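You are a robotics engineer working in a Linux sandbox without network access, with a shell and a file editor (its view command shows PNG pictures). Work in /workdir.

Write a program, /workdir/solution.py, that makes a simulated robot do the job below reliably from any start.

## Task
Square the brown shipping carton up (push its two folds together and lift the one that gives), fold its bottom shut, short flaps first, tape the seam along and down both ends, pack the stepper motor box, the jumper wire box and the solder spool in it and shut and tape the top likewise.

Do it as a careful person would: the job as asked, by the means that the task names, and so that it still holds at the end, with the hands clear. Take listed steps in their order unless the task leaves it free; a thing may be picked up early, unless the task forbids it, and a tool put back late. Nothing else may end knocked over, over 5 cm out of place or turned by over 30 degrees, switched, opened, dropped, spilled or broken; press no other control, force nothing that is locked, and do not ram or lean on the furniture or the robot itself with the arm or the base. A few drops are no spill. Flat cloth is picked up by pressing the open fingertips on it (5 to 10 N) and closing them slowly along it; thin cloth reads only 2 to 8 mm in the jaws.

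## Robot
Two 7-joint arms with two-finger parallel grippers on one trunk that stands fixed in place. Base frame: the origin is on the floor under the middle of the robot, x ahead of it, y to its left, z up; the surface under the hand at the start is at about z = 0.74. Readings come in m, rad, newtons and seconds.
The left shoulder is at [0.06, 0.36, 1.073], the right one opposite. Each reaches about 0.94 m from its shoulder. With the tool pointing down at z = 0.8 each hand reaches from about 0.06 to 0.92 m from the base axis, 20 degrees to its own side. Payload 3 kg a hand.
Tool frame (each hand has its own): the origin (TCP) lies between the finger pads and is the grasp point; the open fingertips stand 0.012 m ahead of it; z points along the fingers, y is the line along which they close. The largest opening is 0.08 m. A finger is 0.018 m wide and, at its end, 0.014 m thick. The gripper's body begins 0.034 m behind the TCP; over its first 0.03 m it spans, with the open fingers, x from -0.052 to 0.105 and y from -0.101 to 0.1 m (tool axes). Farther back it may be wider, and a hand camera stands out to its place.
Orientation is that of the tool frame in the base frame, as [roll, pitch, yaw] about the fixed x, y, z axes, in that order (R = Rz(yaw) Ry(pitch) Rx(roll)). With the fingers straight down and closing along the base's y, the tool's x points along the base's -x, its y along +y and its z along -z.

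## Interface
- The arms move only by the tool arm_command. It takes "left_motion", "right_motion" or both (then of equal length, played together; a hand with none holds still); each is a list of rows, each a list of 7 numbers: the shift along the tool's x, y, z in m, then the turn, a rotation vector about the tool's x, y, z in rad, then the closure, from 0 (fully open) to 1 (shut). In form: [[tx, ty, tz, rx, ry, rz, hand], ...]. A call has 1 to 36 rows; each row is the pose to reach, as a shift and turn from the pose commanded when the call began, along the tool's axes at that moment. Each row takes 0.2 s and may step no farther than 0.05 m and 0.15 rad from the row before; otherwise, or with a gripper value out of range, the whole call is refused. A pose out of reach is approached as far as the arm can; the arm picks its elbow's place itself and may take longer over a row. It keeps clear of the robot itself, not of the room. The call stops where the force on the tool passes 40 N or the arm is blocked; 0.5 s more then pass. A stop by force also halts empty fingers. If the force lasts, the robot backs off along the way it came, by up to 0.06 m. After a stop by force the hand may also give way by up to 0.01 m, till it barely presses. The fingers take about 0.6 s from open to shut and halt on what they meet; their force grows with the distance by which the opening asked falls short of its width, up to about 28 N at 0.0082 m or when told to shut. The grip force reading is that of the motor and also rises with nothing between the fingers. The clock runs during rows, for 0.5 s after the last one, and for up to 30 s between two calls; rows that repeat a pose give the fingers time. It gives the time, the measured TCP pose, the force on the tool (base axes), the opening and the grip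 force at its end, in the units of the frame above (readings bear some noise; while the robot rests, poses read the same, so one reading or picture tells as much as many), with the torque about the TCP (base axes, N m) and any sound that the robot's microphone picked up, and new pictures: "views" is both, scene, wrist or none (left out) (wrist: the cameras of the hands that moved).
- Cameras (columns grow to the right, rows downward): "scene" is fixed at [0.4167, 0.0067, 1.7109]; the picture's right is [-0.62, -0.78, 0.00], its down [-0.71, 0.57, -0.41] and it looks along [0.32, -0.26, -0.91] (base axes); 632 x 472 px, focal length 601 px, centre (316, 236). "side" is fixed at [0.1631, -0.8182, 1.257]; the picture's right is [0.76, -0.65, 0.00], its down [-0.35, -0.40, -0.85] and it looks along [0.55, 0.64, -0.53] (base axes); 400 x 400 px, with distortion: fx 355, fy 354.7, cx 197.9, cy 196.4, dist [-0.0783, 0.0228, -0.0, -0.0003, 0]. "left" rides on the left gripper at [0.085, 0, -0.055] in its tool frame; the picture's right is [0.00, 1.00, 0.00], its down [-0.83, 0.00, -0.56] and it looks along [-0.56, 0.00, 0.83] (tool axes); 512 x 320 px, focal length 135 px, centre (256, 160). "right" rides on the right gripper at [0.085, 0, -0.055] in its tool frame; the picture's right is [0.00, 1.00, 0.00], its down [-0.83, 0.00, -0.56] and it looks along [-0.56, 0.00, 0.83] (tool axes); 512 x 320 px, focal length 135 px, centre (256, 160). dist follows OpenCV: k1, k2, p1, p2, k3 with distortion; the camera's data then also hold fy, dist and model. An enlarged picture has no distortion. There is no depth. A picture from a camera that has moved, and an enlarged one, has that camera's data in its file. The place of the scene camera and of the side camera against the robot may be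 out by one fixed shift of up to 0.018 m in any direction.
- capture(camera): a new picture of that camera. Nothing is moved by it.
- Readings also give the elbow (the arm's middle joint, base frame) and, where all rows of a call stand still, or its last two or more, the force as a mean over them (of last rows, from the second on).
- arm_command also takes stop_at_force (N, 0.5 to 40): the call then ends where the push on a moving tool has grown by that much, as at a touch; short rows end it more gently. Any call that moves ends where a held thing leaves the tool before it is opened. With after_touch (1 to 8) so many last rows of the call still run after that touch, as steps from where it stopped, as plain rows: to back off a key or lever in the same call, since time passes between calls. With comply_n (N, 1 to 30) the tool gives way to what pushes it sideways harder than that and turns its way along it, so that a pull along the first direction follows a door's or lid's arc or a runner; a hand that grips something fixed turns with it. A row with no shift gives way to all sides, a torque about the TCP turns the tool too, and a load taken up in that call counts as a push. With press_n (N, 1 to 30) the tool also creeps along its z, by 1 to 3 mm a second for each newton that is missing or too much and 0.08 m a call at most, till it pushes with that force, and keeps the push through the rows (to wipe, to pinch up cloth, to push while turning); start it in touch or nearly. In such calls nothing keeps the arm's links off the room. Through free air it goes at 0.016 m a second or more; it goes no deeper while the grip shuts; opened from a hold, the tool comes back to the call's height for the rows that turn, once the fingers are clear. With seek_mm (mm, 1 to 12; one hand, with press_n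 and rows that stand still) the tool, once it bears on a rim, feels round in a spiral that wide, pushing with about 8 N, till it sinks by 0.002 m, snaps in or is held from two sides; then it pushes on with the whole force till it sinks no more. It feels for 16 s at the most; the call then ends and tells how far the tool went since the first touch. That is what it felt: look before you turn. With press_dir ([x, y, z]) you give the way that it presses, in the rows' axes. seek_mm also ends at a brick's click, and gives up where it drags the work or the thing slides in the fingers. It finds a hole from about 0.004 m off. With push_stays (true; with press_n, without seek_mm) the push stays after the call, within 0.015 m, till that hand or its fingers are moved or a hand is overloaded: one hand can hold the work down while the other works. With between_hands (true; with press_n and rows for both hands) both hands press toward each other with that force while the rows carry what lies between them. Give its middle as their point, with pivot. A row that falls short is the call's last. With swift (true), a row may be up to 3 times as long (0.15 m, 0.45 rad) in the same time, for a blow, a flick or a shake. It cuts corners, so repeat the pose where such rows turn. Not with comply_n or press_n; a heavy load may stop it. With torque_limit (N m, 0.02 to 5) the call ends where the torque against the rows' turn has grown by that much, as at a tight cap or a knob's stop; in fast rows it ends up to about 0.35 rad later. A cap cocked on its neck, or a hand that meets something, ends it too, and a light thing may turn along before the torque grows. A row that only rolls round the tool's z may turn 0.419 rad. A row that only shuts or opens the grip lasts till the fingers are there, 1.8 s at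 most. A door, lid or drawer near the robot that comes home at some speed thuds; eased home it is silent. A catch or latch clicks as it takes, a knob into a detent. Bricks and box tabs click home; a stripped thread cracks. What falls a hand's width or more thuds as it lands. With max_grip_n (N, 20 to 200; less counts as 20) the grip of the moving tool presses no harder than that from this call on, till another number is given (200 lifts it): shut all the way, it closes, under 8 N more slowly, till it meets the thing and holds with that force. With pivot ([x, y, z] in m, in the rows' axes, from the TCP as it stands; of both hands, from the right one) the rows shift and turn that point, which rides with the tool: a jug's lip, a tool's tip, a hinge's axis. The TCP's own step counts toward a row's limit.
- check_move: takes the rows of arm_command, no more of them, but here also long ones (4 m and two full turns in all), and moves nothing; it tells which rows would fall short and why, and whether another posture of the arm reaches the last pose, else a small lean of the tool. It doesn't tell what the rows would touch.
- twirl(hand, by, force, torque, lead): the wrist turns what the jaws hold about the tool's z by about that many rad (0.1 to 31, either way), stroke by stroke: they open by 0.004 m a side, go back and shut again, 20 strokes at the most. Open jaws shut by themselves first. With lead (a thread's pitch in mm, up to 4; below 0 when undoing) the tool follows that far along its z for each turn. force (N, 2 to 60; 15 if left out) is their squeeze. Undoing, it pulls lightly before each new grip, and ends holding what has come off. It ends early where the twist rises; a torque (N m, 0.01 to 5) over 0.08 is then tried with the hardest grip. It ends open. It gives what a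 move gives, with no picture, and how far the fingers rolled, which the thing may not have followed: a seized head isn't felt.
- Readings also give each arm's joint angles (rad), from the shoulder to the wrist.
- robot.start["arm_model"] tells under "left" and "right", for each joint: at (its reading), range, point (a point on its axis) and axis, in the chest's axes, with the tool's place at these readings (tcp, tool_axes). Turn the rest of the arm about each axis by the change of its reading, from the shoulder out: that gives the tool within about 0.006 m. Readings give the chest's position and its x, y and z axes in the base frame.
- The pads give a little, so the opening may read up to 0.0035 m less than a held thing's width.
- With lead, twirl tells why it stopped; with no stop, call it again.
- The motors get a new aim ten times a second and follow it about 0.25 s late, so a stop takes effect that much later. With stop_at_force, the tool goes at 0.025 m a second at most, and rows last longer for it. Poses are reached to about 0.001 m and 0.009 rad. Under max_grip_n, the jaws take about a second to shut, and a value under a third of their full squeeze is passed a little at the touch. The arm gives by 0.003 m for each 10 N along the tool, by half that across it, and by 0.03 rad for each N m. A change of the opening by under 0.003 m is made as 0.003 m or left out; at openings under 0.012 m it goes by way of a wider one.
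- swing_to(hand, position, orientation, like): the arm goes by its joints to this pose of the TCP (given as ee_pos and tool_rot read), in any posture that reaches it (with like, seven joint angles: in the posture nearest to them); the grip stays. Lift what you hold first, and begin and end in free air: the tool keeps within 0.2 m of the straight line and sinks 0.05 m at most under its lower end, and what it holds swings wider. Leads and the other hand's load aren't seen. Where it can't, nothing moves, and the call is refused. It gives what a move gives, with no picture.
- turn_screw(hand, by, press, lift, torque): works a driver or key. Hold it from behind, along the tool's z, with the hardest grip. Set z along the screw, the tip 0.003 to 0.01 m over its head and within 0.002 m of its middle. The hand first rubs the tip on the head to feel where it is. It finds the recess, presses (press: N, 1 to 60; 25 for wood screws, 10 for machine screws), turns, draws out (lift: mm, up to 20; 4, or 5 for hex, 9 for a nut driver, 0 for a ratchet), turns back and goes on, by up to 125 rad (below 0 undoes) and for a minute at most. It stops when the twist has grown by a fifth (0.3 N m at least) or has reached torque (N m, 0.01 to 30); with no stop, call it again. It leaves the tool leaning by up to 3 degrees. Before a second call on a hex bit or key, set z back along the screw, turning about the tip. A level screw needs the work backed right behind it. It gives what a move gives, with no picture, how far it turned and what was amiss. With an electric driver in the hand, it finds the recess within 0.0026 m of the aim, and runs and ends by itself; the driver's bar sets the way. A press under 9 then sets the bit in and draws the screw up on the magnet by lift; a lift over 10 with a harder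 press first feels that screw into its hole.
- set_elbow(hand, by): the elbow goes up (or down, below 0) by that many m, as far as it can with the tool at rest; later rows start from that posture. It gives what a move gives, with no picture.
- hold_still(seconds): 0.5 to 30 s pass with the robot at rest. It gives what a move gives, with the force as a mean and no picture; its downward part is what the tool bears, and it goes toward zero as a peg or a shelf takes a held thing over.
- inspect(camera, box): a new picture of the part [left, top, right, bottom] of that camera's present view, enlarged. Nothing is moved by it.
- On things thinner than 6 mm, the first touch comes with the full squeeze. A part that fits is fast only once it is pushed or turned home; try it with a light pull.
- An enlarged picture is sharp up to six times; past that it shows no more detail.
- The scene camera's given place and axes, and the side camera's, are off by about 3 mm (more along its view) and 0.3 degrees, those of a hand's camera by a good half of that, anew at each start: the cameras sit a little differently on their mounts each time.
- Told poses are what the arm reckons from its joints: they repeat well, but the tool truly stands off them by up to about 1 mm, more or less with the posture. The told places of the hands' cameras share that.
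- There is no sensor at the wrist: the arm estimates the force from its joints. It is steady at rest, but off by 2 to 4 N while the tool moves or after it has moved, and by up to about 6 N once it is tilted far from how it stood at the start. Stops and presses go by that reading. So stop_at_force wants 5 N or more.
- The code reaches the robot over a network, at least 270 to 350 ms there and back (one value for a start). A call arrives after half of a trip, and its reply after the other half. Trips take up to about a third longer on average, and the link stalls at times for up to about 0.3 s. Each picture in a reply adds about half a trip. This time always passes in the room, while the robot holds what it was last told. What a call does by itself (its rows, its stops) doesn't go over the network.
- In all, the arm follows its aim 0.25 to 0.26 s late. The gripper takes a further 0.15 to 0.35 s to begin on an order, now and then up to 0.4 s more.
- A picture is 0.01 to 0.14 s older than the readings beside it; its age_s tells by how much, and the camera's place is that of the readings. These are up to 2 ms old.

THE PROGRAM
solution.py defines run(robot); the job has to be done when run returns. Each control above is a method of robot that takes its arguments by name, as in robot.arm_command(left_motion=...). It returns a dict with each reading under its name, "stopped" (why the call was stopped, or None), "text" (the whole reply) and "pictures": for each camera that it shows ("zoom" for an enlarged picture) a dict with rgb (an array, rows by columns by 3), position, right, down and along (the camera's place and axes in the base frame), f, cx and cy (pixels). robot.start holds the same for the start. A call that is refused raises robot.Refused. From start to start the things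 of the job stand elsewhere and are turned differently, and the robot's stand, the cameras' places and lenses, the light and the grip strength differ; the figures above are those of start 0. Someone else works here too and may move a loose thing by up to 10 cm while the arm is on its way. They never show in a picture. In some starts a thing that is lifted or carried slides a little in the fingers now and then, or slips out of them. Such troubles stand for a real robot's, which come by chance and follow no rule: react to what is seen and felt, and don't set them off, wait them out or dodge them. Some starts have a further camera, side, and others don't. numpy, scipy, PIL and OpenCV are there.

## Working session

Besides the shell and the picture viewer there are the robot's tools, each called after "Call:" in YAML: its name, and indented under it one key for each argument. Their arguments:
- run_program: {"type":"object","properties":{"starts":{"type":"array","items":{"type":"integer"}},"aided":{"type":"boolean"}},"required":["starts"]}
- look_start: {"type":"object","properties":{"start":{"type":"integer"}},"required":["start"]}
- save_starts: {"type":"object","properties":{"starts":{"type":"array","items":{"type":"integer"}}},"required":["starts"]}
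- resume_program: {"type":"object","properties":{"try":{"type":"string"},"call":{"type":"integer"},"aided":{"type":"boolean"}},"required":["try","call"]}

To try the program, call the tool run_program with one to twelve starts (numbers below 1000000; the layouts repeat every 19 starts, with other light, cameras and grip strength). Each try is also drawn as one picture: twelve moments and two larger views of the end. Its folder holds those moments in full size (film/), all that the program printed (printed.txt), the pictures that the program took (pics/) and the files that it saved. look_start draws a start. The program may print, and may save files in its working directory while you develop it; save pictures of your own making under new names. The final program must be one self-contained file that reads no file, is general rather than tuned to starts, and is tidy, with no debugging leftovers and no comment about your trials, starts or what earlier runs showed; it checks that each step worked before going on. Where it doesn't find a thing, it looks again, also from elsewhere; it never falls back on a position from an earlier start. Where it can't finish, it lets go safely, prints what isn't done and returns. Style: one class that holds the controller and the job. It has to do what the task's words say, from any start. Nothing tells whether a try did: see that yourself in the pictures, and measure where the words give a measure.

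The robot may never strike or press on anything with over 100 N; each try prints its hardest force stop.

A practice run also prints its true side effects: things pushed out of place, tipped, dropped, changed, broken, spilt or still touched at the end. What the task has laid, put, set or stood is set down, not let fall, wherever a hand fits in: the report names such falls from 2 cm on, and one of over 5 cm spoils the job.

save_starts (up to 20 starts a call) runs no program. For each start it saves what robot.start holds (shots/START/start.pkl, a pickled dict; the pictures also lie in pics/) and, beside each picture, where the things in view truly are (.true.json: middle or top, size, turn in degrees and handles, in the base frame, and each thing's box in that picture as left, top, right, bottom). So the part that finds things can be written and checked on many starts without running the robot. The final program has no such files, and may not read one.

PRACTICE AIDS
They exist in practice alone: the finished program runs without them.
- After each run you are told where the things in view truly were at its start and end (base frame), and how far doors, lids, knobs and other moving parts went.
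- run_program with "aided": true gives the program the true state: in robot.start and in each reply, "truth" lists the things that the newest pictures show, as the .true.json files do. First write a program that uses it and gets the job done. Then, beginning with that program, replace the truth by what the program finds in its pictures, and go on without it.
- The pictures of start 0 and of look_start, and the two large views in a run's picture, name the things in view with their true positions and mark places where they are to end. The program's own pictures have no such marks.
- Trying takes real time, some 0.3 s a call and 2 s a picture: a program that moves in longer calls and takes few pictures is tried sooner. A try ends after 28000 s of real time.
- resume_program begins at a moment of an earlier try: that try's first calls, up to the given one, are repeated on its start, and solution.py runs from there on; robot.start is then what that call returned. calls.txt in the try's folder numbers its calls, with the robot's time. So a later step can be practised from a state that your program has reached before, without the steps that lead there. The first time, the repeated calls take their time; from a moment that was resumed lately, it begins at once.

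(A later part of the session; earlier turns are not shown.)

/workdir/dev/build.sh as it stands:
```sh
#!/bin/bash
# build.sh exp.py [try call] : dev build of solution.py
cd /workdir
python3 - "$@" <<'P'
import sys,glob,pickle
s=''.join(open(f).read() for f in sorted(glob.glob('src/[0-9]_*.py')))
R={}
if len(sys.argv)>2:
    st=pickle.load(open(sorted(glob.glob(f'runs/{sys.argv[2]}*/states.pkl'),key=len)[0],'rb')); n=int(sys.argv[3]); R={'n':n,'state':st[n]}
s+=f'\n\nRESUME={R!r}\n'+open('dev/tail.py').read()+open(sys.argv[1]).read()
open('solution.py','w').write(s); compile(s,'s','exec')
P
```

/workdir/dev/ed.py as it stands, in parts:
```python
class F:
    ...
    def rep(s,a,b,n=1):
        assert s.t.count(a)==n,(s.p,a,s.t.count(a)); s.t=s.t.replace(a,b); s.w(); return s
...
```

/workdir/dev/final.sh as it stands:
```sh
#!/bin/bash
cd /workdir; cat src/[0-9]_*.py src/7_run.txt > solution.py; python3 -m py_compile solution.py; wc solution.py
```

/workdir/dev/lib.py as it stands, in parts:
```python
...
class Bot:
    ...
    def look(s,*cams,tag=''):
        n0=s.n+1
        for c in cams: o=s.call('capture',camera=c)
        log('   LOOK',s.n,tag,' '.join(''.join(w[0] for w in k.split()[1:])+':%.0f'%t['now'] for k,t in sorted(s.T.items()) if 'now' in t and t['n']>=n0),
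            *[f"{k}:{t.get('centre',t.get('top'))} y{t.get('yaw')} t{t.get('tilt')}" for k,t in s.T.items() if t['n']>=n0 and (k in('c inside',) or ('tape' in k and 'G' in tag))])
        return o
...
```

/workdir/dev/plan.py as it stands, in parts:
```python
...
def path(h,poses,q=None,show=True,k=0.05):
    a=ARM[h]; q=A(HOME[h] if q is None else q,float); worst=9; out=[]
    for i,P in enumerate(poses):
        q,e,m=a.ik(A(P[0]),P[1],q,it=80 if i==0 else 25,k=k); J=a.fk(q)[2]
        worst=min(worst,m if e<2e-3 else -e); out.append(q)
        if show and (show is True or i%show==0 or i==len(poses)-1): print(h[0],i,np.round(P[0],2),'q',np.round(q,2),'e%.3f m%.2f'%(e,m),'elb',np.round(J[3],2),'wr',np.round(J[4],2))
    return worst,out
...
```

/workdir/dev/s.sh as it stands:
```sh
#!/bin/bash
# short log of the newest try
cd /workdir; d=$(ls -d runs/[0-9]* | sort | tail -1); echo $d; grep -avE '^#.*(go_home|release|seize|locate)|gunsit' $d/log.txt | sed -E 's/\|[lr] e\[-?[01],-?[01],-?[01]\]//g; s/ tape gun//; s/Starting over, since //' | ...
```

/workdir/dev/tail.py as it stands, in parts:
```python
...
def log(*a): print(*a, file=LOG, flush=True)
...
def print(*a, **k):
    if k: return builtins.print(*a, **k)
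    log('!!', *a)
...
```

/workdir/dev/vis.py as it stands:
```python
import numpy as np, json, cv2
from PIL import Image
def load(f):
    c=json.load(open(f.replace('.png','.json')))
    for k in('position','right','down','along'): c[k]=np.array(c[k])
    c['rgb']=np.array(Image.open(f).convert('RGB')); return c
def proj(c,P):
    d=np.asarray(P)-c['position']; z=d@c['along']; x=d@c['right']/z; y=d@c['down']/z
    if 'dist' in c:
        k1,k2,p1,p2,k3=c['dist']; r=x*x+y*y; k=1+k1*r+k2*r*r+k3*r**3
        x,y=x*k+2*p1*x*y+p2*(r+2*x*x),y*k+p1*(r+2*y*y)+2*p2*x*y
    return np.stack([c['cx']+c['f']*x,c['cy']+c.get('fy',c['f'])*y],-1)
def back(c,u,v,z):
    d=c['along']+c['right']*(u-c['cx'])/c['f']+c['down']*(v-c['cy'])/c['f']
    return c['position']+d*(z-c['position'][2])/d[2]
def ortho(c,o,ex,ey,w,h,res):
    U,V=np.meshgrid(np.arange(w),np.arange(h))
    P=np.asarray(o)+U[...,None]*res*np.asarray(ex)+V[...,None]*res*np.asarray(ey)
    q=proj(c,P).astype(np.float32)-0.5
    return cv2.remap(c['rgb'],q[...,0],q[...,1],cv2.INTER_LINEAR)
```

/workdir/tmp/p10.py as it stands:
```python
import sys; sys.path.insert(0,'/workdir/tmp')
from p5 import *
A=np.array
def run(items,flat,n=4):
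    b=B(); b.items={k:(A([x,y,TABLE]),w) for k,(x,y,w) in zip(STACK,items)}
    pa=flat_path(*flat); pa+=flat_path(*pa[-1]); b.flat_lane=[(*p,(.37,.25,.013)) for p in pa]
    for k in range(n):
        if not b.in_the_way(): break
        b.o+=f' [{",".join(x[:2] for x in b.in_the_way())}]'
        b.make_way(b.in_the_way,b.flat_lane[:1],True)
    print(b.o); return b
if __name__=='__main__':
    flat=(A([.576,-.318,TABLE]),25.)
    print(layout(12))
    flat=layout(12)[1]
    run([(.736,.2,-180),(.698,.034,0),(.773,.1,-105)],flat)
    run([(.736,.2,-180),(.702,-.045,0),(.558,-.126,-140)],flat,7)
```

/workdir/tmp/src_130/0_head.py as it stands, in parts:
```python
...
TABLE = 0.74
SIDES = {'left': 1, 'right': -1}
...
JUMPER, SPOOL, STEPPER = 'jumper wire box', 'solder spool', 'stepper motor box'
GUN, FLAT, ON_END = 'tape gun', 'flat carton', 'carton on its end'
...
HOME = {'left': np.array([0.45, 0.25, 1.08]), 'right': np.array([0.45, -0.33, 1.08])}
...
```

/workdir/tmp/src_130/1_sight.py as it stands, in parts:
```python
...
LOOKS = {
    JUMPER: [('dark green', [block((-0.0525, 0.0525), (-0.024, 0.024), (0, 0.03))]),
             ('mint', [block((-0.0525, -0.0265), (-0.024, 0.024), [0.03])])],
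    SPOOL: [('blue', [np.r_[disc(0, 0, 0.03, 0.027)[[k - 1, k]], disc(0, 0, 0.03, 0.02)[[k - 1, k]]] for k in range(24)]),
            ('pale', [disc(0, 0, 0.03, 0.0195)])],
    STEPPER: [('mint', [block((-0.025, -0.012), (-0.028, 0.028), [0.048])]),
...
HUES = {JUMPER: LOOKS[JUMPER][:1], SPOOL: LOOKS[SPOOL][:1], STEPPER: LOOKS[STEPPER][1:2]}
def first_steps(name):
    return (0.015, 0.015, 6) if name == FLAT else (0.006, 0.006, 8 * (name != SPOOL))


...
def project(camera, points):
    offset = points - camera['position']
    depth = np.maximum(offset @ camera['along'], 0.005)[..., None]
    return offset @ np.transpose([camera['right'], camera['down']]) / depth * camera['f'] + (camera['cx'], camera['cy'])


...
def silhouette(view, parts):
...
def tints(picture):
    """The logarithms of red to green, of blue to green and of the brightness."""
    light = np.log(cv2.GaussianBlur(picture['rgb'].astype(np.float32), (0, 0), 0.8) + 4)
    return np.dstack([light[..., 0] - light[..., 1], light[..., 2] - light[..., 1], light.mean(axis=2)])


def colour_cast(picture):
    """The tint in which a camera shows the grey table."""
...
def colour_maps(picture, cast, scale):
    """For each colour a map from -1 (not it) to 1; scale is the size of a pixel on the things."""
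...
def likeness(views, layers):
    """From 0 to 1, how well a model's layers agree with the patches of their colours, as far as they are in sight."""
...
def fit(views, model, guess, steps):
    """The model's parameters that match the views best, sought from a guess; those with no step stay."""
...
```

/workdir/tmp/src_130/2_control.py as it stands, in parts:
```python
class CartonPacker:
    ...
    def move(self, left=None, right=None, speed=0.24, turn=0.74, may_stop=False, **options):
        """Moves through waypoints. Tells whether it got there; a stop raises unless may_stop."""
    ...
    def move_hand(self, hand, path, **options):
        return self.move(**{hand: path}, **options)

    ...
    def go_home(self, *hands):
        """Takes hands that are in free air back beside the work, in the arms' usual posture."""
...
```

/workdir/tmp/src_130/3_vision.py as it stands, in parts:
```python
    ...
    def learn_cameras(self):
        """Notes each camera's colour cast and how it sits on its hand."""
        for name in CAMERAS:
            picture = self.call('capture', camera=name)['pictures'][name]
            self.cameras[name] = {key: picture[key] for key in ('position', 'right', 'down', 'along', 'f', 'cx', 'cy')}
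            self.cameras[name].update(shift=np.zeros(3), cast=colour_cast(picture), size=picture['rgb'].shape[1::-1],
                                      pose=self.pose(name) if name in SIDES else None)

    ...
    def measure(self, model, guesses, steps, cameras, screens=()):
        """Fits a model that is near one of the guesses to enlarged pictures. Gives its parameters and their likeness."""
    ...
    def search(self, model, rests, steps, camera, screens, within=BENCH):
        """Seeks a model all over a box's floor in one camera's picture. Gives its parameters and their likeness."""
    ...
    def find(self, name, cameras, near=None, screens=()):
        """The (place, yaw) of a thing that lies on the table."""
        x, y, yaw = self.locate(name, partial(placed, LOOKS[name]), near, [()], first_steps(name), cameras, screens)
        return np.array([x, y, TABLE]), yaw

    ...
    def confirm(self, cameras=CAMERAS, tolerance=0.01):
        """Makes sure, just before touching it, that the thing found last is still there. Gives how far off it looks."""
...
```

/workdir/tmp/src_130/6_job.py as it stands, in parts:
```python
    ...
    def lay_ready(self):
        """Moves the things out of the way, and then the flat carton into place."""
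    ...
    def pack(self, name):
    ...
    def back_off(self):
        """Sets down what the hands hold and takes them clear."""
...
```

View /workdir/tmp/a.jpg

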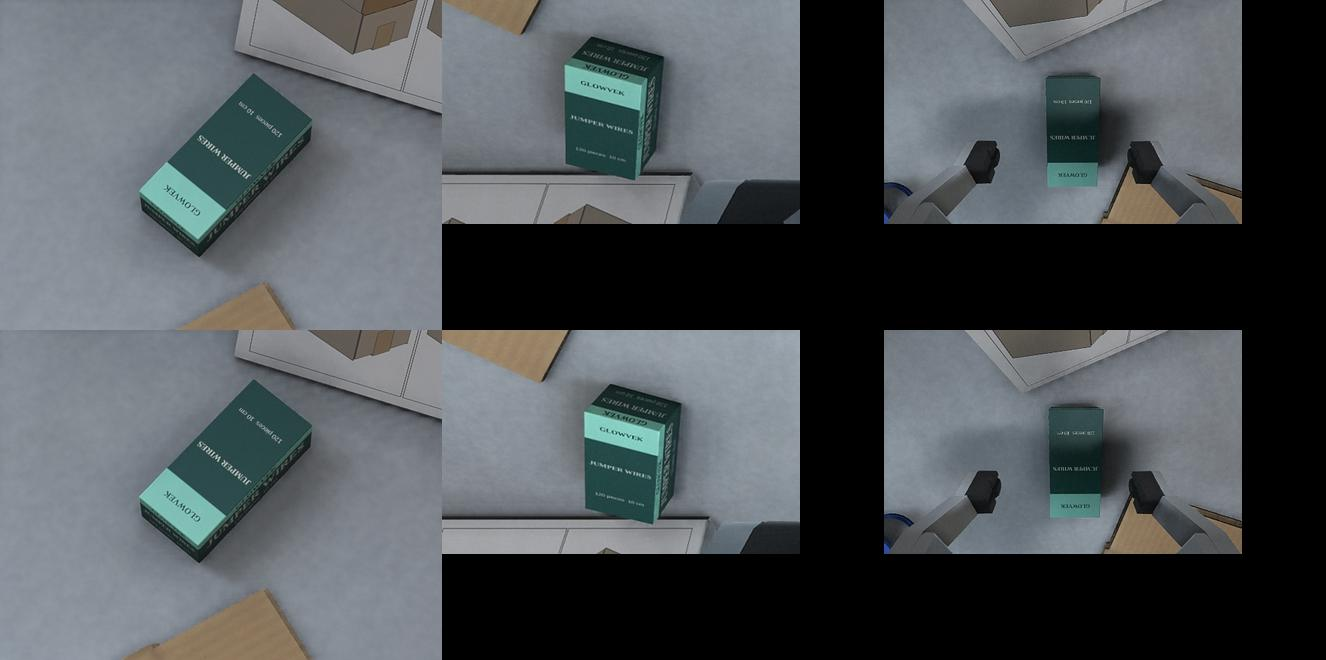

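```bash
cd /workdir; cat > tmp/v1051.py <<'E'
import sys,json,glob; sys.path.insert(0,'/workdir/dev')
exec(''.join(open(f).read() for f in sorted(glob.glob('/workdir/src/[0-9]_*.py'))))
import vis
P='runs/130_start1051/pics/'
L=lambda n: vis.load(P+n+'.png')
cast=colour_cast(L('005_left')); print(cast)
true=np.array([.748,-.119,67-90.]); ims=[]
for n in ('031_zoom','050_zoom'):
    p=L(n); mid=np.r_[true[:2],TABLE+.015]; scale=np.clip((mid-p['position'])@p['along'],.08,None)/p['f']; v=dict(p,scale=scale,free=np.ones(p['rgb'].shape[:2],np.uint8),**colour_maps(p,cast,scale))
    m=partial(placed,HUES[JUMPER]); f=fit([v],m,true,first_steps(JUMPER)); print(n,((f-true)*[1e3,1e3,1]).round(1),likeness([v],m(*f)),likeness([v],m(*true)))
    t=tints(p)-np.float32(cast)
    for name,(r,c) in dict(shadowR=(170,335),shadowL=(170,200),table=(60,400),boxdark=(200,270),box=(130,270),mint=(240,270)).items(): print('  ',name,t[r-3:r+3,c-3:c+3].mean(axis=(0,1)).round(2))
    row=[]
    for c in ('dark green','green'):
        im=cv2.cvtColor(np.uint8((v[c]+1)*127),cv2.COLOR_GRAY2BGR)
        for g,col in ((f,(0,0,255)),(true,(0,255,0))): cv2.drawContours(im,cv2.findContours(silhouette(v,m(*g)[0][1]),cv2.RETR_LIST,cv2.CHAIN_APPROX_NONE)[0],-1,col,1)
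        row.append(im)
    ims.append(np.hstack(row))
cv2.imwrite('tmp/a.jpg',np.vstack(ims))
E
python3 tmp/v1051.py
```

```text
[-0.05868816  0.04990292  0.        ]
031_zoom [-1.2  0.6  0.1] 0.8523919685775221 0.8476623274796532
   shadowR [-0.01 -0.03  3.79]
   shadowL [-0.04  0.02  4.66]
   table [ 0.01 -0.    4.91]
   boxdark [-0.52 -0.08  3.69]
   box [-0.31 -0.03  4.26]
   mint [-0.43 -0.11  4.7 ]
050_zoom [-0.7  0.4  0. ] 0.8585172419413305 0.8493037897310666
   shadowR [-0.01 -0.04  3.8 ]
   shadowL [-0.04  0.02  4.69]
   table [0.01 0.   4.91]
   boxdark [-0.44 -0.08  3.75]
   box [-0.31 -0.04  4.28]
   mint [-0.43 -0.11  4.7 ]
```

View /workdir/tmp/a.jpg

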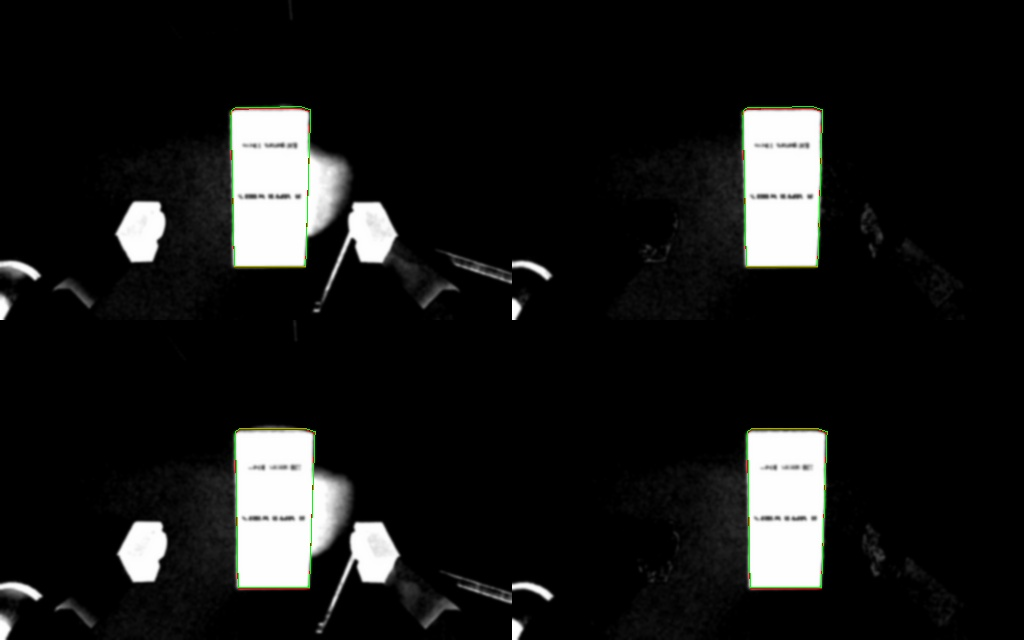

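```bash
cd /workdir; cat > dev/r1051.py <<'E'
def main(b):
    b.go_home(); b.learn_cameras()
    for k in range(2):
        try: b.lay_ready()
        except RuntimeError as e: log('!!',e); b.back_off()
        log(b.cameras['scene']['shift'], b.items)
E
dev/build.sh dev/r1051.py
```

```text
(no output)
```

Call:
run_program:
  starts: [1051]
  aided: true

```text
start 1051: the program ran to its end; ended at 71 s after 49 calls; force stops 0; side effects: none; picture: runs/131_start1051/film.png
truly, at the start (base frame, m): brown shipping carton middle [0.522, -0.162, 0.742], turned -131.0 degrees; stepper motor box middle [0.53, 0.087, 0.764], turned 152.0 degrees; brown shipping carton inside top [0.489, -0.133, 0.818], turned -131.0 degrees; jumper wire box middle [0.748, -0.119, 0.755], turned 67.0 degrees; solder spool middle [0.74, 0.112, 0.755], turned -98.0 degrees; brown shipping carton back top flap middle [0.49, -0.334, 0.751], turned to 0.0 degrees (shut 90.0, open 0.0); red tape gun middle [0.642, -0.498, 0.769], turned 10.0 degrees; brown shipping carton front top flap middle [0.589, -0.221, 0.742], turned to 0.0 degrees (shut 90.0, open 0.0); brown shipping carton back wall middle [0.423, -0.275, 0.751], turned to 178.0 degrees (shut 90.0, open 0.0); brown shipping carton left top flap middle [0.609, -0.192, 0.748], turned to 0.0 degrees (shut 90.0, open 0.0); brown shipping carton left wall middle [0.545, -0.136, 0.748], turned to 2.0 degrees (shut 90.0, open 0.0); brown shipping carton back bottom flap middle [0.356, -0.216, 0.751], turned to 0.0 degrees (shut 90.0, open 0.0); brown shipping carton right bottom flap middle [0.336, -0.245, 0.744], turned to -0.0 degrees (shut 90.0, open 0.0); leaflet middle [0.925, -0.307, 0.873], turned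 -90.0 degrees; brown shipping carton left bottom flap middle [0.481, -0.08, 0.748], turned to 0.0 degrees (shut 90.0, open 0.0); brown shipping carton front bottom flap middle [0.455, -0.104, 0.742], turned to 0.0 degrees (shut 90.0, open 0.0)
truly, at the end (base frame, m): brown shipping carton middle [0.522, -0.162, 0.742], turned -131.0 degrees; stepper motor box middle [0.53, 0.087, 0.764], turned 152.0 degrees; brown shipping carton inside top [0.489, -0.133, 0.818], turned -131.0 degrees; jumper wire box middle [0.748, -0.119, 0.755], turned 67.0 degrees; solder spool middle [0.74, 0.112, 0.755], turned -98.0 degrees; brown shipping carton back top flap middle [0.49, -0.334, 0.751], turned to 0.0 degrees (shut 90.0, open 0.0); brown shipping carton back wall middle [0.423, -0.275, 0.751], turned to 178.0 degrees (shut 90.0, open 0.0); brown shipping carton back bottom flap middle [0.356, -0.216, 0.751], turned to 0.0 degrees (shut 90.0, open 0.0); brown shipping carton right bottom flap middle [0.336, -0.245, 0.744], turned to -0.0 degrees (shut 90.0, open 0.0); brown shipping carton front top flap middle [0.589, -0.221, 0.742], turned to 0.0 degrees (shut 90.0, open 0.0); purple resistor block middle [0.612, 0.418, 0.765], turned -90.0 degrees; brown shipping carton left top flap middle [0.609, -0.192, 0.748], turned to 0.0 degrees (shut 90.0, open 0.0); brown shipping carton left wall middle [0.545, -0.136, 0.748], turned to 2.0 degrees (shut 90.0, open 0.0); brown shipping carton front bottom flap middle [0.455, -0.104, 0.742], turned to 0.0 degrees (shut 90.0, open 0.0); red tape gun middle [0.642, -0.498, 0.769], turned 10.0 degrees; transistor block middle [0.612, 0.47, 0.766], turned -90.0 degrees
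truly, parts that move: brown shipping carton back top flap turns from 90 (shut) to 0 (open) degrees: 0 at the start, 0 to 0 on the way, 0 at the end; brown shipping carton front top flap turns from 90 (shut) to 0 (open) degrees: 0 at the start, 0 to 0 on the way, 0 at the end; brown shipping carton back wall turns from 90 (shut) to 0 (open) degrees: 178 at the start, 178 to 178 on the way, 178 at the end; brown shipping carton left top flap turns from 90 (shut) to 0 (open) degrees: 0 at the start, 0 to 0 on the way, 0 at the end; brown shipping carton left wall turns from 90 (shut) to 0 (open) degrees: 2 at the start, 2 to 2 on the way, 2 at the end; brown shipping carton back bottom flap turns from 90 (shut) to 0 (open) degrees: 0 at the start, 0 to 0 on the way, 0 at the end; brown shipping carton right bottom flap turns from 90 (shut) to 0 (open) degrees: -0 at the start, -0 to -0 on the way, -0 at the end; brown shipping carton left bottom flap turns from 90 (shut) to 0 (open) degrees: 0 at the start, 0 to 0 on the way, 0 at the end
```

```bash
cd /workdir; dev/final.sh; dev/s.sh 50 260
```

```text
 1473 10491 84085 solution.py
runs/131_start1051
   s8 scene q57 (0.565,-0.209,139) flat car err(93,9,-89.4)
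   s9 left q98 (0.471,-0.223,50) flat car err(-1,-5,1.1)
   s10 right q98 (0.470,-0.219,48) flat car err(-3,-1,-0.5)
   m12 meas lr q97 (0.471,-0.220,49) d3 flat car err(-1,-2,0.4)
   m13 alig s q54 (0.480,-0.213,49) d11 flat car err(8,5,0.2)
   s15 scene q94 (0.762,-0.113,337) jumper w err(14,6,-0.0)
   s16 left q88 (0.747,-0.121,337) jumper w err(-1,-2,-0.4)
   m18 meas sl q70 (0.759,-0.115,337) d3 jumper w err(11,4,-0.5)
   s20 scene q67 (0.754,0.121,40) solder s err(14,9,0.0)
   s21 left q53 (0.738,0.111,0) solder s err(-2,-1,0.0)
   m23 meas sl q47 (0.754,0.121,40) d0 solder s err(14,9,0.0)
   s25 scene q92 (0.541,0.096,61) stepper  err(11,9,-1.2)
   s26 left q82 (0.529,0.088,63) stepper  err(-1,1,1.1)
   m28 meas sl q44 (0.534,0.093,65) d7 stepper  err(4,6,2.8)
#29 t33 reach_in  F[1,1,-2]  F[-1,2,0]
   m30 take l q85 (0.747,-0.119,337) d13 jumper w err(-1,0,0.0)
!! the jumper wire box has been moved
#31 t36 back_off  F[0,2,-2]  F[-1,2,-2]
[0. 0. 0.] {'jumper wire box': (array([ 0.7472, -0.1186,  0.74  ]), np.float64(337.0275848869665)), 'solder spool': (array([0.7541, 0.121 , 0.74  ]), np.float64(40.0)), 'stepper motor box': (array([0.5401, 0.0966, 0.74  ]), np.float64(61.041925857411584))}
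   m36 meas lr q97 (0.471,-0.221,49) d1 flat car err(-1,-3,0.3)
   m37 alig s q53 (0.480,-0.213,49) d12 flat car err(8,5,0.2)
   m39 meas sl q70 (0.759,-0.115,337) d13 jumper w err(11,4,-0.0)
   m41 meas sl q47 (0.754,0.121,40) d0 solder s err(14,9,0.0)
   m43 meas sl q44 (0.535,0.093,68) d7 stepper  err(5,6,6.3)
#44 t60 reach_in  F[0,1,0]  F[-3,1,1]
   m45 take l q85 (0.747,-0.119,337) d13 jumper w err(-1,0,0.1)
!! the jumper wire box has been moved
#46 t62 back_off  F[1,-1,0]  F[0,2,0]
[0. 0. 0.] {'jumper wire box': (array([ 0.747 , -0.1187,  0.74  ]), np.float64(337.1365841916803)), 'solder spool': (array([0.7541, 0.121 , 0.74  ]), np.float64(40.0)), 'stepper motor box': (array([0.5401, 0.0966, 0.74  ]), np.float64(61.041925857411584))}
```

```bash
cd /workdir; cat > tmp/v1051.py <<'E'
import sys,json,glob; sys.path.insert(0,'/workdir/dev')
exec(''.join(open(f).read() for f in sorted(glob.glob('/workdir/src/[0-9]_*.py'))))
import vis
P='runs/130_start1051/pics/'
L=lambda n: vis.load(P+n+'.png')
cast=colour_cast(L('004_scene')); print(cast)
ims=[]
for n in ('008_scene','013_zoom'):
    p=L(n); mid=np.r_[.47,-.22,TABLE]; scale=np.clip((mid-p['position'])@p['along'],.08,None)/p['f']; v=dict(p,scale=scale,**colour_maps(p,cast,scale))
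    t=tints(p)-np.float32(cast)
    for q in ((.47,-.22),(.4,-.28),(.55,-.15),(.42,-.15),(.53,-.3),(.65,-.3),(.4,0),(.65,0)):
        c,r=project(p,np.r_[q,TABLE+.01]).astype(int)
        if 3<r<460 and 3<c<620: print(n,q,t[r-3:r+3,c-3:c+3].mean(axis=(0,1)).round(2),p['rgb'][r,c])
    ims.append(np.hstack([p['rgb'][...,::-1],cv2.cvtColor(np.uint8((v['brown']+1)*127),cv2.COLOR_GRAY2BGR)]))
cv2.imwrite('tmp/a.jpg',cv2.resize(np.vstack(ims),None,fx=.75,fy=.75))
E
python3 tmp/v1051.py
```

```text
[-0.04693198  0.05957747  0.        ]
008_scene (0.47, -0.22) [0.01 0.04 4.52] [82 85 94]
008_scene (0.4, -0.28) [ 0.02 -0.06  5.55] [248 255 255]
008_scene (0.55, -0.15) [ 0.19 -0.29  4.88] [154 133 104]
008_scene (0.42, -0.15) [-0.02  0.04  4.48] [78 83 93]
008_scene (0.53, -0.3) [0.02 0.02 5.19] [171 176 191]
008_scene (0.65, -0.3) [ 0.01 -0.    5.01] [139 144 153]
008_scene (0.4, 0) [-0.02  0.01  5.18] [162 174 188]
008_scene (0.65, 0) [-0.01  0.    5.06] [144 152 163]
013_zoom (0.47, -0.22) [0.01 0.03 4.25] [63 66 72]
013_zoom (0.4, -0.28) [ 0.03 -0.01  5.49] [232 235 248]
013_zoom (0.55, -0.15) [ 0.21 -0.29  4.66] [121 101  79]
013_zoom (0.42, -0.15) [-0.02  0.04  4.23] [59 64 71]
013_zoom (0.53, -0.3) [0.02 0.02 4.98] [139 142 153]
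013_zoom (0.65, -0.3) [ 0.   -0.    4.79] [110 115 123]
013_zoom (0.4, 0) [-0.02  0.01  4.97] [130 140 152]
013_zoom (0.65, 0) [-0.02  0.01  4.86] [116 124 134]
```

View /workdir/tmp/a.jpg

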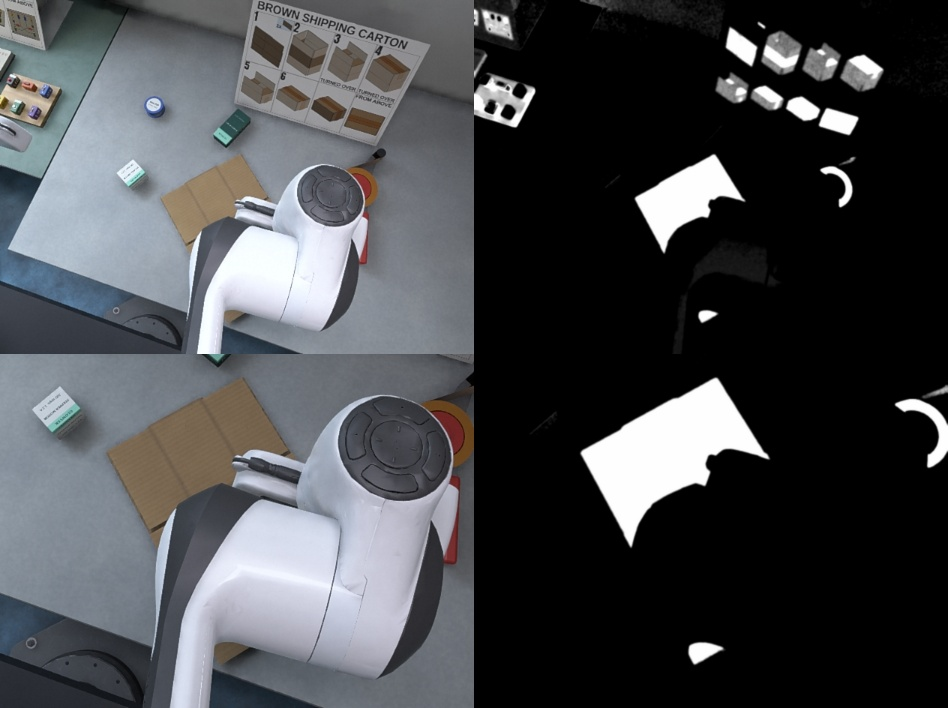

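```bash
cd /workdir; python3 - <<'E'
import re,glob,numpy as np
D={}
for f in glob.glob('runs/1[01][0-9]_*/log.txt')+glob.glob('runs/12[34]_*/log.txt')+glob.glob('runs/09*/log.txt'):
    for l in open(f,errors='ignore'):
        m=re.search(r'   [sm]\d+ (left|scene|meas sl|take l|alig s) q(\d+) .*(jumper w|solder s|stepper |flat car) err\((-?\d+),(-?\d+),(-?[\d.]+)\)',l)
        if m:
            e=np.hypot(int(m[4]),int(m[5]))
            if e<25 and (int(m[2])>{'j':70,'so':45,'st':68,'f':0}.get(m[3][:2],70 if m[3][0]=='j' else 0)): D.setdefault((m[3],m[1]),[]).append((e,int(m[2])))
for k in sorted(D):
    a=np.array(D[k]); print(k,len(a),'err',np.percentile(a[:,0],[50,90,99,100]).round(1),'q',np.percentile(a[:,1],[0,2,10,50]).round(0))
E
```

```text
('flat car', 'alig s') 375 err [ 2.2  6.2 14.2 15.1] q [67. 86. 97. 98.]
('flat car', 'left') 56 err [4.  6.1 8.  9. ] q [88. 94. 95. 97.]
('flat car', 'scene') 54 err [ 7.6 13.7 15.1 15.1] q [96. 96. 97. 98.]
('jumper w', 'left') 54 err [3.2 6.  7.8 8.1] q [74. 75. 78. 85.]
('jumper w', 'meas sl') 420 err [3.6 6.1 8.5 8.9] q [71. 75. 79. 87.]
('jumper w', 'scene') 57 err [ 4.   7.1  9.5 10.6] q [92. 92. 93. 95.]
('jumper w', 'take l') 105 err [2.  3.1 4.1 4.1] q [76. 82. 84. 88.]
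('solder s', 'left') 56 err [ 3.6  6.5 14.2 22. ] q [46. 47. 48. 58.]
('solder s', 'meas sl') 481 err [2.2 4.5 7.1 8.2] q [49. 53. 58. 69.]
('solder s', 'scene') 63 err [ 3.6  7.1 13.6 16.6] q [55. 57. 69. 74.]
('solder s', 'take l') 112 err [1.4 3.  4.1 4.5] q [54. 71. 75. 79.]
('stepper ', 'left') 66 err [ 2.2  5.7  9.1 11. ] q [69. 69. 70. 76.]
('stepper ', 'meas sl') 527 err [2.2 5.  7.3 9.2] q [69. 71. 73. 82.]
('stepper ', 'scene') 100 err [ 5.   7.2 15.6 15.6] q [78. 79. 80. 86.]
('stepper ', 'take l') 114 err [1.4 3.  4.  5.8] q [69. 75. 84. 93.]
```

```bash
cd /workdir; python3 - <<'E'
import sys; sys.path.insert(0,'dev')
from ed import F
f=F('3')
f.rep('''self.found, sure = fits[np.argmax(each)], max(np.mean(each), each[-1] - 0.1)''','''self.found, sure = fits[-1 if each[-1] > enough else 0], max(np.mean(each), each[-1] - 0.1)''')
f.rep('''        found, sure = self.measure(partial(placed, LOOKS[FLAT]), (*centre[:2], angle), first_steps(FLAT), ['scene'])
''','''        look = partial(self.measure, partial(placed, LOOKS[FLAT]), (*centre[:2], angle), first_steps(FLAT), ['scene'])
        found, sure = look()
        if sure < 0.85:                                         # an arm may be in the way
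            self.move(**{hand: (ASIDE[hand],) for hand in SIDES})
            found, sure = look()
            self.go_home()
''')
f.rep('''        """Looks for the things to pack. A pose that is known already is kept if the pictures bear it out."""
        for name in names:
            known = self.items.get(name)
            place, yaw = self.find(name, cameras, known, screens)
            if not known or np.linalg.norm(place - known[0]) > 0.007 or abs(yaw - known[1]) > 5:
                self.items[name] = place, yaw
''','''        """Looks for the things to pack. A known pose is kept if the pictures bear it out; roughly, if it is from a close look."""
        for name in names:
            known, slack = self.items.get(name), 3 if name == self.corrected else 1
            place, yaw = self.find(name, cameras, known, screens)
            if not known or np.linalg.norm(place - known[0]) > 0.007 * slack or abs(yaw - known[1]) > 5 * slack:
                self.items[name] = place, yaw
        self.corrected = None
''')
f=F('2')
f.rep("(HOME[name] + Y * side * 0.2,) for name, side in SIDES.items()})","(ASIDE[name],) for name in SIDES})")
f.rep('''        self.taken = self.brought = None ''','''        self.corrected = None                                   # the thing that a close look has just found elsewhere
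        self.taken = self.brought = None ''')
F('0').rep('''LOOKOUTS = {'left\'''','''ASIDE = {hand: HOME[hand] + Y * side * 0.2 for hand, side in SIDES.items()}
LOOKOUTS = {'left\'''')
f=F('5')
f.rep('''            raise RuntimeError(f'the {name} has been moved')
''','''            self.corrected = name if sure > 0.45 else None
            raise RuntimeError(f'the {name} is not where it was seen')
''')
f.rep('''        self.confirm([hand])
        self.move_hand(hand, [(press + back / 6''','''        press = press + self.confirm([hand], 0.015)
        self.move_hand(hand, [(press + back / 6''')
E
grep -n "def slide_item" -A12 src/5_items.py; grep -n "def take_item" -A22 src/5_items.py; python3 - <<'E'
import pickle,glob,numpy as np
P=np.array([pickle.load(open(f,'rb'))['pictures']['scene']['position'] for f in glob.glob('/workdir/shots/*/start.pkl')]); print(len(P),np.percentile(P,[0,10,50,90,100],axis=0).round(2))
E
```

```text
117:    def slide_item(self, name, shift, hand, yaw, lean):
118-        """Presses a hand's fingertips on a thing and draws it over the table."""
119-        point = self.items[name][0] + unit(shift) * 0.008 + Z * SIZES[name][2]
120-        press, back = touching(point, Z, down(yaw, lean), 0.85) - Z * 0.003, down(yaw, lean) @ Z * -0.09
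121-        self.reach_in(hand, self.turning(hand, press + back + Z * 0.12, yaw, lean) + [(press + back, None, 0.85)])
122-        self.expect(name, *self.items[name])
123-        press = press + self.confirm([hand], 0.015)
124-        self.move_hand(hand, [(press + back / 6, None, None, 0.07), (press, None, None, 0.015),
125-                              (press + shift, None, None, 0.05), (press + shift + back / 3,), (press + shift + Z * 0.2,)])
126-
127-    def take_item(self, name, yaw, lean):
128-        """Looks at a thing from close by, grips it and lifts it a little."""
129-        place, first = self.items[name]
127:    def take_item(self, name, yaw, lean):
128-        """Looks at a thing from close by, grips it and lifts it a little."""
129-        place, first = self.items[name]
130-        model = partial(placed, HUES[name], height=place[2] - TABLE)
131-        self.reach_in('left', self.turning('left', np.r_[place[:2], CARRY_HEIGHT], yaw, lean)
132-                      + [(place + grip_height(name) + Z * 0.065, None, 0)])
133-        (x, y, seen), sure = self.measure(model, (*place[:2], first), first_steps(name), ['left'])
134-        turn = wrap(seen - first, SYMMETRY[name])
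135-        if sure > 0.45:
136-            self.items[name] = np.array([x, y, place[2]]), seen
137-        if sure <= 0.45 or np.hypot(x - place[0], y - place[1]) > 0.012 or abs(turn) > 10:
138-            self.corrected = name if sure > 0.45 else None
139-            raise RuntimeError(f'the {name} is not where it was seen')
140-        tcp = self.items[name][0] + grip_height(name)
141-        self.move(left=[(tcp + Z * 0.065, down(yaw + turn, lean)), (tcp + Z * 0.03,), (tcp, None, None, 0.06)])
142-        self.taken = tcp, yaw + turn, lean
143-        self.seize('left', 20)
144-        self.carry('left', [(tcp + Z * 0.02, None, None, 0.05)])
145-
146-    def set_down(self, tcp):
147-        """Lowers the thing in the left hand until it stands. The fingers open only a little, so as not to jam against flaps."""
148-        self.move(left=(tcp - Z * 0.006,), speed=0.02, stop_at_force=6, may_stop=True)
149-        self.release('left', 1 - (self.gap('left') + 0.008) / OPENING)
80 [[ 0.17 -0.24  1.64]
 [ 0.27 -0.18  1.69]
 [ 0.4  -0.04  1.73]
 [ 0.6   0.08  1.78]
 [ 1.    0.23  2.13]]
```

```bash
cd /workdir; grep -ahE '   m[0-9]+ conf [lr] .*(jumper|solder|stepper)' runs/*/log.txt | awk '{$1="";print}' | cut -c1-90 | tail -32
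```

```text
 conf r q92 (0.862,-0.080,28) d7 stepper err(-0,-2,0.4)
 conf l q92 (0.814,0.116,89) d2 jumper w err(5,-0,-0.4)
 conf l q90 (0.819,0.079,87) d5 jumper w err(2,-2,-0.0)
 conf l q85 (0.703,0.078,87) d6 jumper w err(1,-2,-1.0)
 conf l q87 (0.734,0.135,101) d4 jumper w err(-1,-0,0.5)
 conf l q94 (0.860,0.074,273) d7 jumper w err(-2,-1,-0.3)
 conf l q89 (0.925,0.179,277) d5 stepper err(-0,-1,1.0)
 conf l q88 (0.748,0.032,-243) d6 stepper err(2,-3,-0.2)
 conf l q89 (0.847,-0.011,30) d7 stepper err(-1,-1,0.4)
 conf l q89 (0.811,0.014,51) d6 stepper err(-0,-2,-0.4)
 conf l q89 (0.925,0.179,277) d5 stepper err(-0,-1,1.0)
 conf l q90 (0.752,-0.094,49) d3 stepper err(1,-0,0.3)
 conf l q76 (0.543,0.078,20) d1 solder s err(-1,3,0.0)
 conf l q76 (0.514,0.141,20) d2 solder s err(-0,4,0.0)
 conf l q95 (0.861,0.076,272) d7 jumper w err(-1,1,-0.8)
 conf l q95 (0.803,0.180,272) d5 jumper w err(0,2,-0.8)
 conf l q92 (0.923,0.181,276) d5 stepper err(-2,1,-0.3)
 conf l q88 (0.806,0.116,89) d3 jumper w err(-3,0,-0.3)
 conf l q90 (0.735,0.135,101) d0 jumper w err(0,0,0.3)
 conf l q89 (0.751,-0.093,49) d1 stepper err(0,1,-0.0)
 conf l q92 (0.813,0.079,87) d3 jumper w err(-4,-2,0.1)
 conf l q91 (0.727,0.080,88) d2 jumper w err(-3,-0,-0.0)
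 conf l q90 (0.702,0.079,88) d3 jumper w err(-2,-1,-0.0)
 conf l q90 (0.735,0.135,101) d1 jumper w err(-0,0,0.3)
 conf l q89 (0.752,-0.093,50) d1 stepper err(1,1,0.5)
 conf l q92 (0.813,0.080,87) d4 jumper w err(-4,-1,0.3)
 conf l q90 (0.701,0.080,87) d5 jumper w err(-3,-1,0.3)
 conf l q89 (0.735,0.135,101) d1 jumper w err(-0,-0,0.3)
 conf l q95 (0.861,0.076,272) d8 jumper w err(-1,1,-0.9)
 conf l q96 (0.801,0.180,272) d7 jumper w err(0,1,-0.9)
 conf l q89 (0.806,0.116,89) d2 jumper w err(-3,0,-0.3)
 conf l q81 (0.578,0.107,139) d2 jumper w err(7,3,-0.3) tilt7
```

```bash
cd /workdir; dev/final.sh; awk '{ if (length($0)>m) m=length($0) } END {print m}' solution.py; cp solution.py tmp/clean_132.py; rm -rf tmp/src_132; cp -r src tmp/src_132; python3 tmp/p10.py | tail -2
```

```text
 1482 10583 84715 solution.py
132
 [so] ju[78 21]-195/25 [so] so[68 21]-15/25
 [so,st] st[76  8]-30/0 [so] ju[77 20]-195/25 [so] so[68 21]-15/25
```

Call:
run_program:
  starts: [1051,1056,1057,1058,1059,1060,1061,1062,1063,1064,1065,1066]

```text
start 1051: the program ran to its end; ended at 1081 s after 610 calls; force stops 0; side effects: none; picture: runs/132_start1051/film.png
truly, at the start (base frame, m): brown shipping carton middle [0.522, -0.162, 0.742], turned -131.0 degrees; stepper motor box middle [0.53, 0.087, 0.764], turned 152.0 degrees; brown shipping carton inside top [0.489, -0.133, 0.818], turned -131.0 degrees; jumper wire box middle [0.748, -0.119, 0.755], turned 67.0 degrees; solder spool middle [0.74, 0.112, 0.755], turned -98.0 degrees; brown shipping carton back top flap middle [0.49, -0.334, 0.751], turned to 0.0 degrees (shut 90.0, open 0.0); red tape gun middle [0.642, -0.498, 0.769], turned 10.0 degrees; brown shipping carton front top flap middle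 [0.589, -0.221, 0.742], turned to 0.0 degrees (shut 90.0, open 0.0); brown shipping carton back wall middle [0.423, -0.275, 0.751], turned to 178.0 degrees (shut 90.0, open 0.0); brown shipping carton left top flap middle [0.609, -0.192, 0.748], turned to 0.0 degrees (shut 90.0, open 0.0); brown shipping carton left wall middle [0.545, -0.136, 0.748], turned to 2.0 degrees (shut 90.0, open 0.0); brown shipping carton back bottom flap middle [0.356, -0.216, 0.751], turned to 0.0 degrees (shut 90.0, open 0.0); brown shipping carton right bottom flap middle [0.336, -0.245, 0.744], turned to -0.0 degrees (shut 90.0, open 0.0); leaflet middle [0.925, -0.307, 0.873], turned -90.0 degrees; brown shipping carton left bottom flap middle [0.481, -0.08, 0.748], turned to 0.0 degrees (shut 90.0, open 0.0); brown shipping carton front bottom flap middle [0.455, -0.104, 0.742], turned to 0.0 degrees (shut 90.0, open 0.0)
truly, at the end (base frame, m): brown shipping carton middle [0.545, 0.029, 0.792], turned 23.0 degrees; stepper motor box middle [0.589, -0.064, 0.797], turned 113.0 degrees; brown shipping carton inside top [0.574, -0.042, 0.748], turned 23.0 degrees; jumper wire box middle [0.576, -0.033, 0.758], turned -157.0 degrees; solder spool middle [0.566, -0.01, 0.788], turned -24.0 degrees; brown shipping carton left top flap middle [0.509, -0.068, 0.837], turned to 93.3 degrees (shut 90.0, open 0.0); brown shipping carton front top flap middle [0.559, -0.006, 0.843], turned to 90.4 degrees (shut 90.0, open 0.0); brown shipping carton back top flap middle [0.595, -0.075, 0.843], turned to 90.4 degrees (shut 90.0, open 0.0); brown shipping carton left wall middle [0.474, -0.084, 0.792], turned to 87.4 degrees (shut 90.0, open 0.0); purple resistor block middle [0.612, 0.418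, 0.765], turned -90.0 degrees; brown shipping carton back wall middle [0.61, -0.11, 0.792], turned to 92.6 degrees (shut 90.0, open 0.0); brown shipping carton right top flap middle [0.646, -0.014, 0.835], turned to 96.2 degrees (shut 90.0, open 0.0); transistor block middle [0.612, 0.47, 0.766], turned -90.0 degrees; red tape gun middle [0.648, -0.499, 0.769], turned 10.0 degrees; blue resistor block middle [0.682, 0.418, 0.765], turned -90.0 degrees; brown shipping carton left bottom flap middle [0.509, -0.067, 0.745], turned to 89.7 degrees (shut 90.0, open 0.0)
truly, parts that move: brown shipping carton back top flap turns from 90 (shut) to 0 (open) degrees: 0 at the start, -110.2 to 90.5 on the way, 90.4 at the end; brown shipping carton front top flap turns from 90 (shut) to 0 (open) degrees: 0 at the start, -109.8 to 90.4 on the way, 90.4 at the end; brown shipping carton back wall turns from 90 (shut) to 0 (open) degrees: 178 at the start, 47.9 to 178 on the way, 92.6 at the end; brown shipping carton left top flap turns from 90 (shut) to 0 (open) degrees: 0 at the start, 0 to 156.9 on the way, 93.3 at the end; brown shipping carton left wall turns from 90 (shut) to 0 (open) degrees: 2 at the start, 2 to 132.1 on the way, 87.4 at the end; brown shipping carton back bottom flap turns from 90 (shut) to 0 (open) degrees: 0 at the start, 0 to 90.4 on the way, 90 at the end; brown shipping carton right bottom flap turns from 90 (shut) to 0 (open) degrees: -0 at the start, -0 to 166.8 on the way, 94.6 at the end; brown shipping carton left bottom flap turns from 90 (shut) to 0 (open) degrees: 0 at the start, 0 to 151.3 on the way, 89.7 at the end
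Starting over, since a move was cut short (stopped in row 4 (left hand): the held thing left the tool; the commanded pose is now the measured one).
Starting over, since a move was cut short (stopped in row 5 (right hand): the held thing left the tool; the commanded pose is now the measured one).
Starting over, since the tape gun has slid in the fingers.

start 1056: the program ran to its end; ended at 957 s after 565 calls; force stops 0; side effects: none; picture: runs/132_start1056/film.png
truly, at the start (base frame, m): stepper motor box middle [0.608, 0.18, 0.764], turned -20.0 degrees; brown shipping carton inside top [0.755, -0.093, 0.818], turned -169.0 degrees; jumper wire box middle [0.584, 0.08, 0.755], turned -69.0 degrees; solder spool middle [0.774, 0.15, 0.755], turned -118.0 degrees; brown shipping carton back top flap middle [0.632, -0.252, 0.751], turned to 0.0 degrees (shut 90.0, open 0.0); purple resistor block middle [0.712, 0.518, 0.765], turned -90.0 degrees; brown shipping carton back wall middle [0.616, -0.164, 0.751], turned to 178.0 degrees (shut 90.0, open 0.0); blue resistor block middle [0.782, 0.518, 0.765], turned -90.0 degrees; transistor block middle [0.712, 0.57, 0.766], turned -90.0 degrees; red tape gun middle [0.706, -0.508, 0.769], turned 8.0 degrees; brown shipping carton front top flap middle [0.78, -0.224, 0.742], turned to 0.0 degrees (shut 90.0, open 0.0); block holder middle [0.747, 0.57, 0.748], turned -90.0 degrees; capacitor block middle [0.782, 0.57, 0.766], turned -90.0 degrees; brown shipping carton back bottom flap middle [0.6, -0.077, 0.751], turned to 0.0 degrees (shut 90.0, open 0.0); brown shipping carton left top flap middle [0.814, -0.214, 0.748], turned to 0.0 degrees (shut 90.0, open 0.0); brown shipping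 carton right bottom flap middle [0.566, -0.087, 0.744], turned to -0.0 degrees (shut 90.0, open 0.0)
truly, at the end (base frame, m): brown shipping carton middle [0.549, 0.024, 0.792], turned 23.0 degrees; stepper motor box middle [0.594, -0.073, 0.797], turned -67.0 degrees; brown shipping carton inside top [0.578, -0.047, 0.748], turned 23.0 degrees; jumper wire box middle [0.58, -0.041, 0.758], turned 23.0 degrees; solder spool middle [0.57, -0.018, 0.788], turned -11.0 degrees; brown shipping carton left top flap middle [0.513, -0.073, 0.837], turned to 93.9 degrees (shut 90.0, open 0.0); brown shipping carton front top flap middle [0.564, -0.012, 0.843], turned to 90.4 degrees (shut 90.0, open 0.0); brown shipping carton back top flap middle [0.599, -0.08, 0.843], turned to 90.4 degrees (shut 90.0, open 0.0); brown shipping carton left wall middle [0.478, -0.089, 0.792], turned to 87.4 degrees (shut 90.0, open 0.0); brown shipping carton back wall middle [0.614, -0.116, 0.792], turned to 92.6 degrees (shut 90.0, open 0.0); brown shipping carton right top flap middle [0.65, -0.019, 0.835], turned to 95.7 degrees (shut 90.0, open 0.0); brown shipping carton left bottom flap middle [0.513, -0.073, 0.746], turned to 89.8 degrees (shut 90.0, open 0.0); brown shipping carton front bottom flap middle [0.564, -0.012, 0.742], turned to 90.0 degrees (shut 90.0, open 0.0); brown shipping carton back bottom flap middle [0.599, -0.08, 0.742], turned to 90.0 degrees (shut 90.0, open 0.0); brown shipping carton right wall middle [0.685, -0.003, 0.792], turned to 87.4 degrees (shut 90.0, open 0.0)
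truly, parts that move: brown shipping carton back top flap turns from 90 (shut) to 0 (open) degrees: 0 at the start, -109.1 to 90.5 on the way, 90.4 at the end; brown shipping carton back wall turns from 90 (shut) to 0 (open) degrees: 178 at the start, 48.9 to 178 on the way, 92.6 at the end; brown shipping carton front top flap turns from 90 (shut) to 0 (open) degrees: 0 at the start, -110.5 to 90.4 on the way, 90.4 at the end; brown shipping carton back bottom flap turns from 90 (shut) to 0 (open) degrees: 0 at the start, 0 to 90.4 on the way, 90 at the end; brown shipping carton left top flap turns from 90 (shut) to 0 (open) degrees: 0 at the start, 0 to 157.8 on the way, 93.9 at the end; brown shipping carton right bottom flap turns from 90 (shut) to 0 (open) degrees: -0 at the start, -0.1 to 160.7 on the way, 92.5 at the end; brown shipping carton right top flap turns from 90 (shut) to 0 (open) degrees: -0 at the start, -0.1 to 160.6 on the way, 95.7 at the end; brown shipping carton right wall turns from 90 (shut) to 0 (open) degrees: 2 at the start, 2 to 131.1 on the way, 87.4 at the end
Starting over, since a move was cut short (stopped in row 5 (left hand): the held thing left the tool; the commanded pose is now the measured one).
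Starting over, since a move was cut short (stopped in row 5 (right hand): the held thing left the tool; the commanded pose is now the measured one).

start 1057: the program ran to its end; ended at 896 s after 513 calls; force stops 0; side effects: none; picture: runs/132_start1057/film.png
truly, at the start (base frame, m): stepper motor box middle [0.558, -0.126, 0.764], turned -50.0 degrees; brown shipping carton inside top [0.625, -0.247, 0.818], turned -155.0 degrees; jumper wire box middle [0.604, 0.088, 0.755], turned -10.0 degrees; solder spool middle [0.702, -0.045, 0.755], turned 175.0 degrees; brown shipping carton right bottom flap middle [0.44, -0.288, 0.744], turned to -0.0 degrees (shut 90.0, open 0.0); brown shipping carton back bottom flap middle [0.47, -0.27, 0.751], turned to 0.0 degrees (shut 90.0, open 0.0); brown shipping carton back wall middle [0.507, -0.35, 0.751], turned to 178.0 degrees (shut 90.0, open 0.0); brown shipping carton back top flap middle [0.544, -0.431, 0.751], turned to 0.0 degrees (shut 90.0, open 0.0); brown shipping carton front bottom flap middle [0.607, -0.207, 0.742], turned to 0.0 degrees (shut 90.0, open 0.0); brown shipping carton left bottom flap middle [0.64, -0.196, 0.748], turned to 0.0 degrees (shut 90.0, open 0.0); brown shipping carton left wall middle [0.676, -0.273, 0.748], turned to 2.0 degrees (shut 90.0, open 0.0); brown shipping carton front top flap middle [0.681, -0.368, 0.742], turned to 0.0 degrees (shut 90.0, open 0.0); brown shipping carton left top flap middle [0.711, -0.35, 0.748], turned to 0.0 degrees (shut 90.0, open 0.0)
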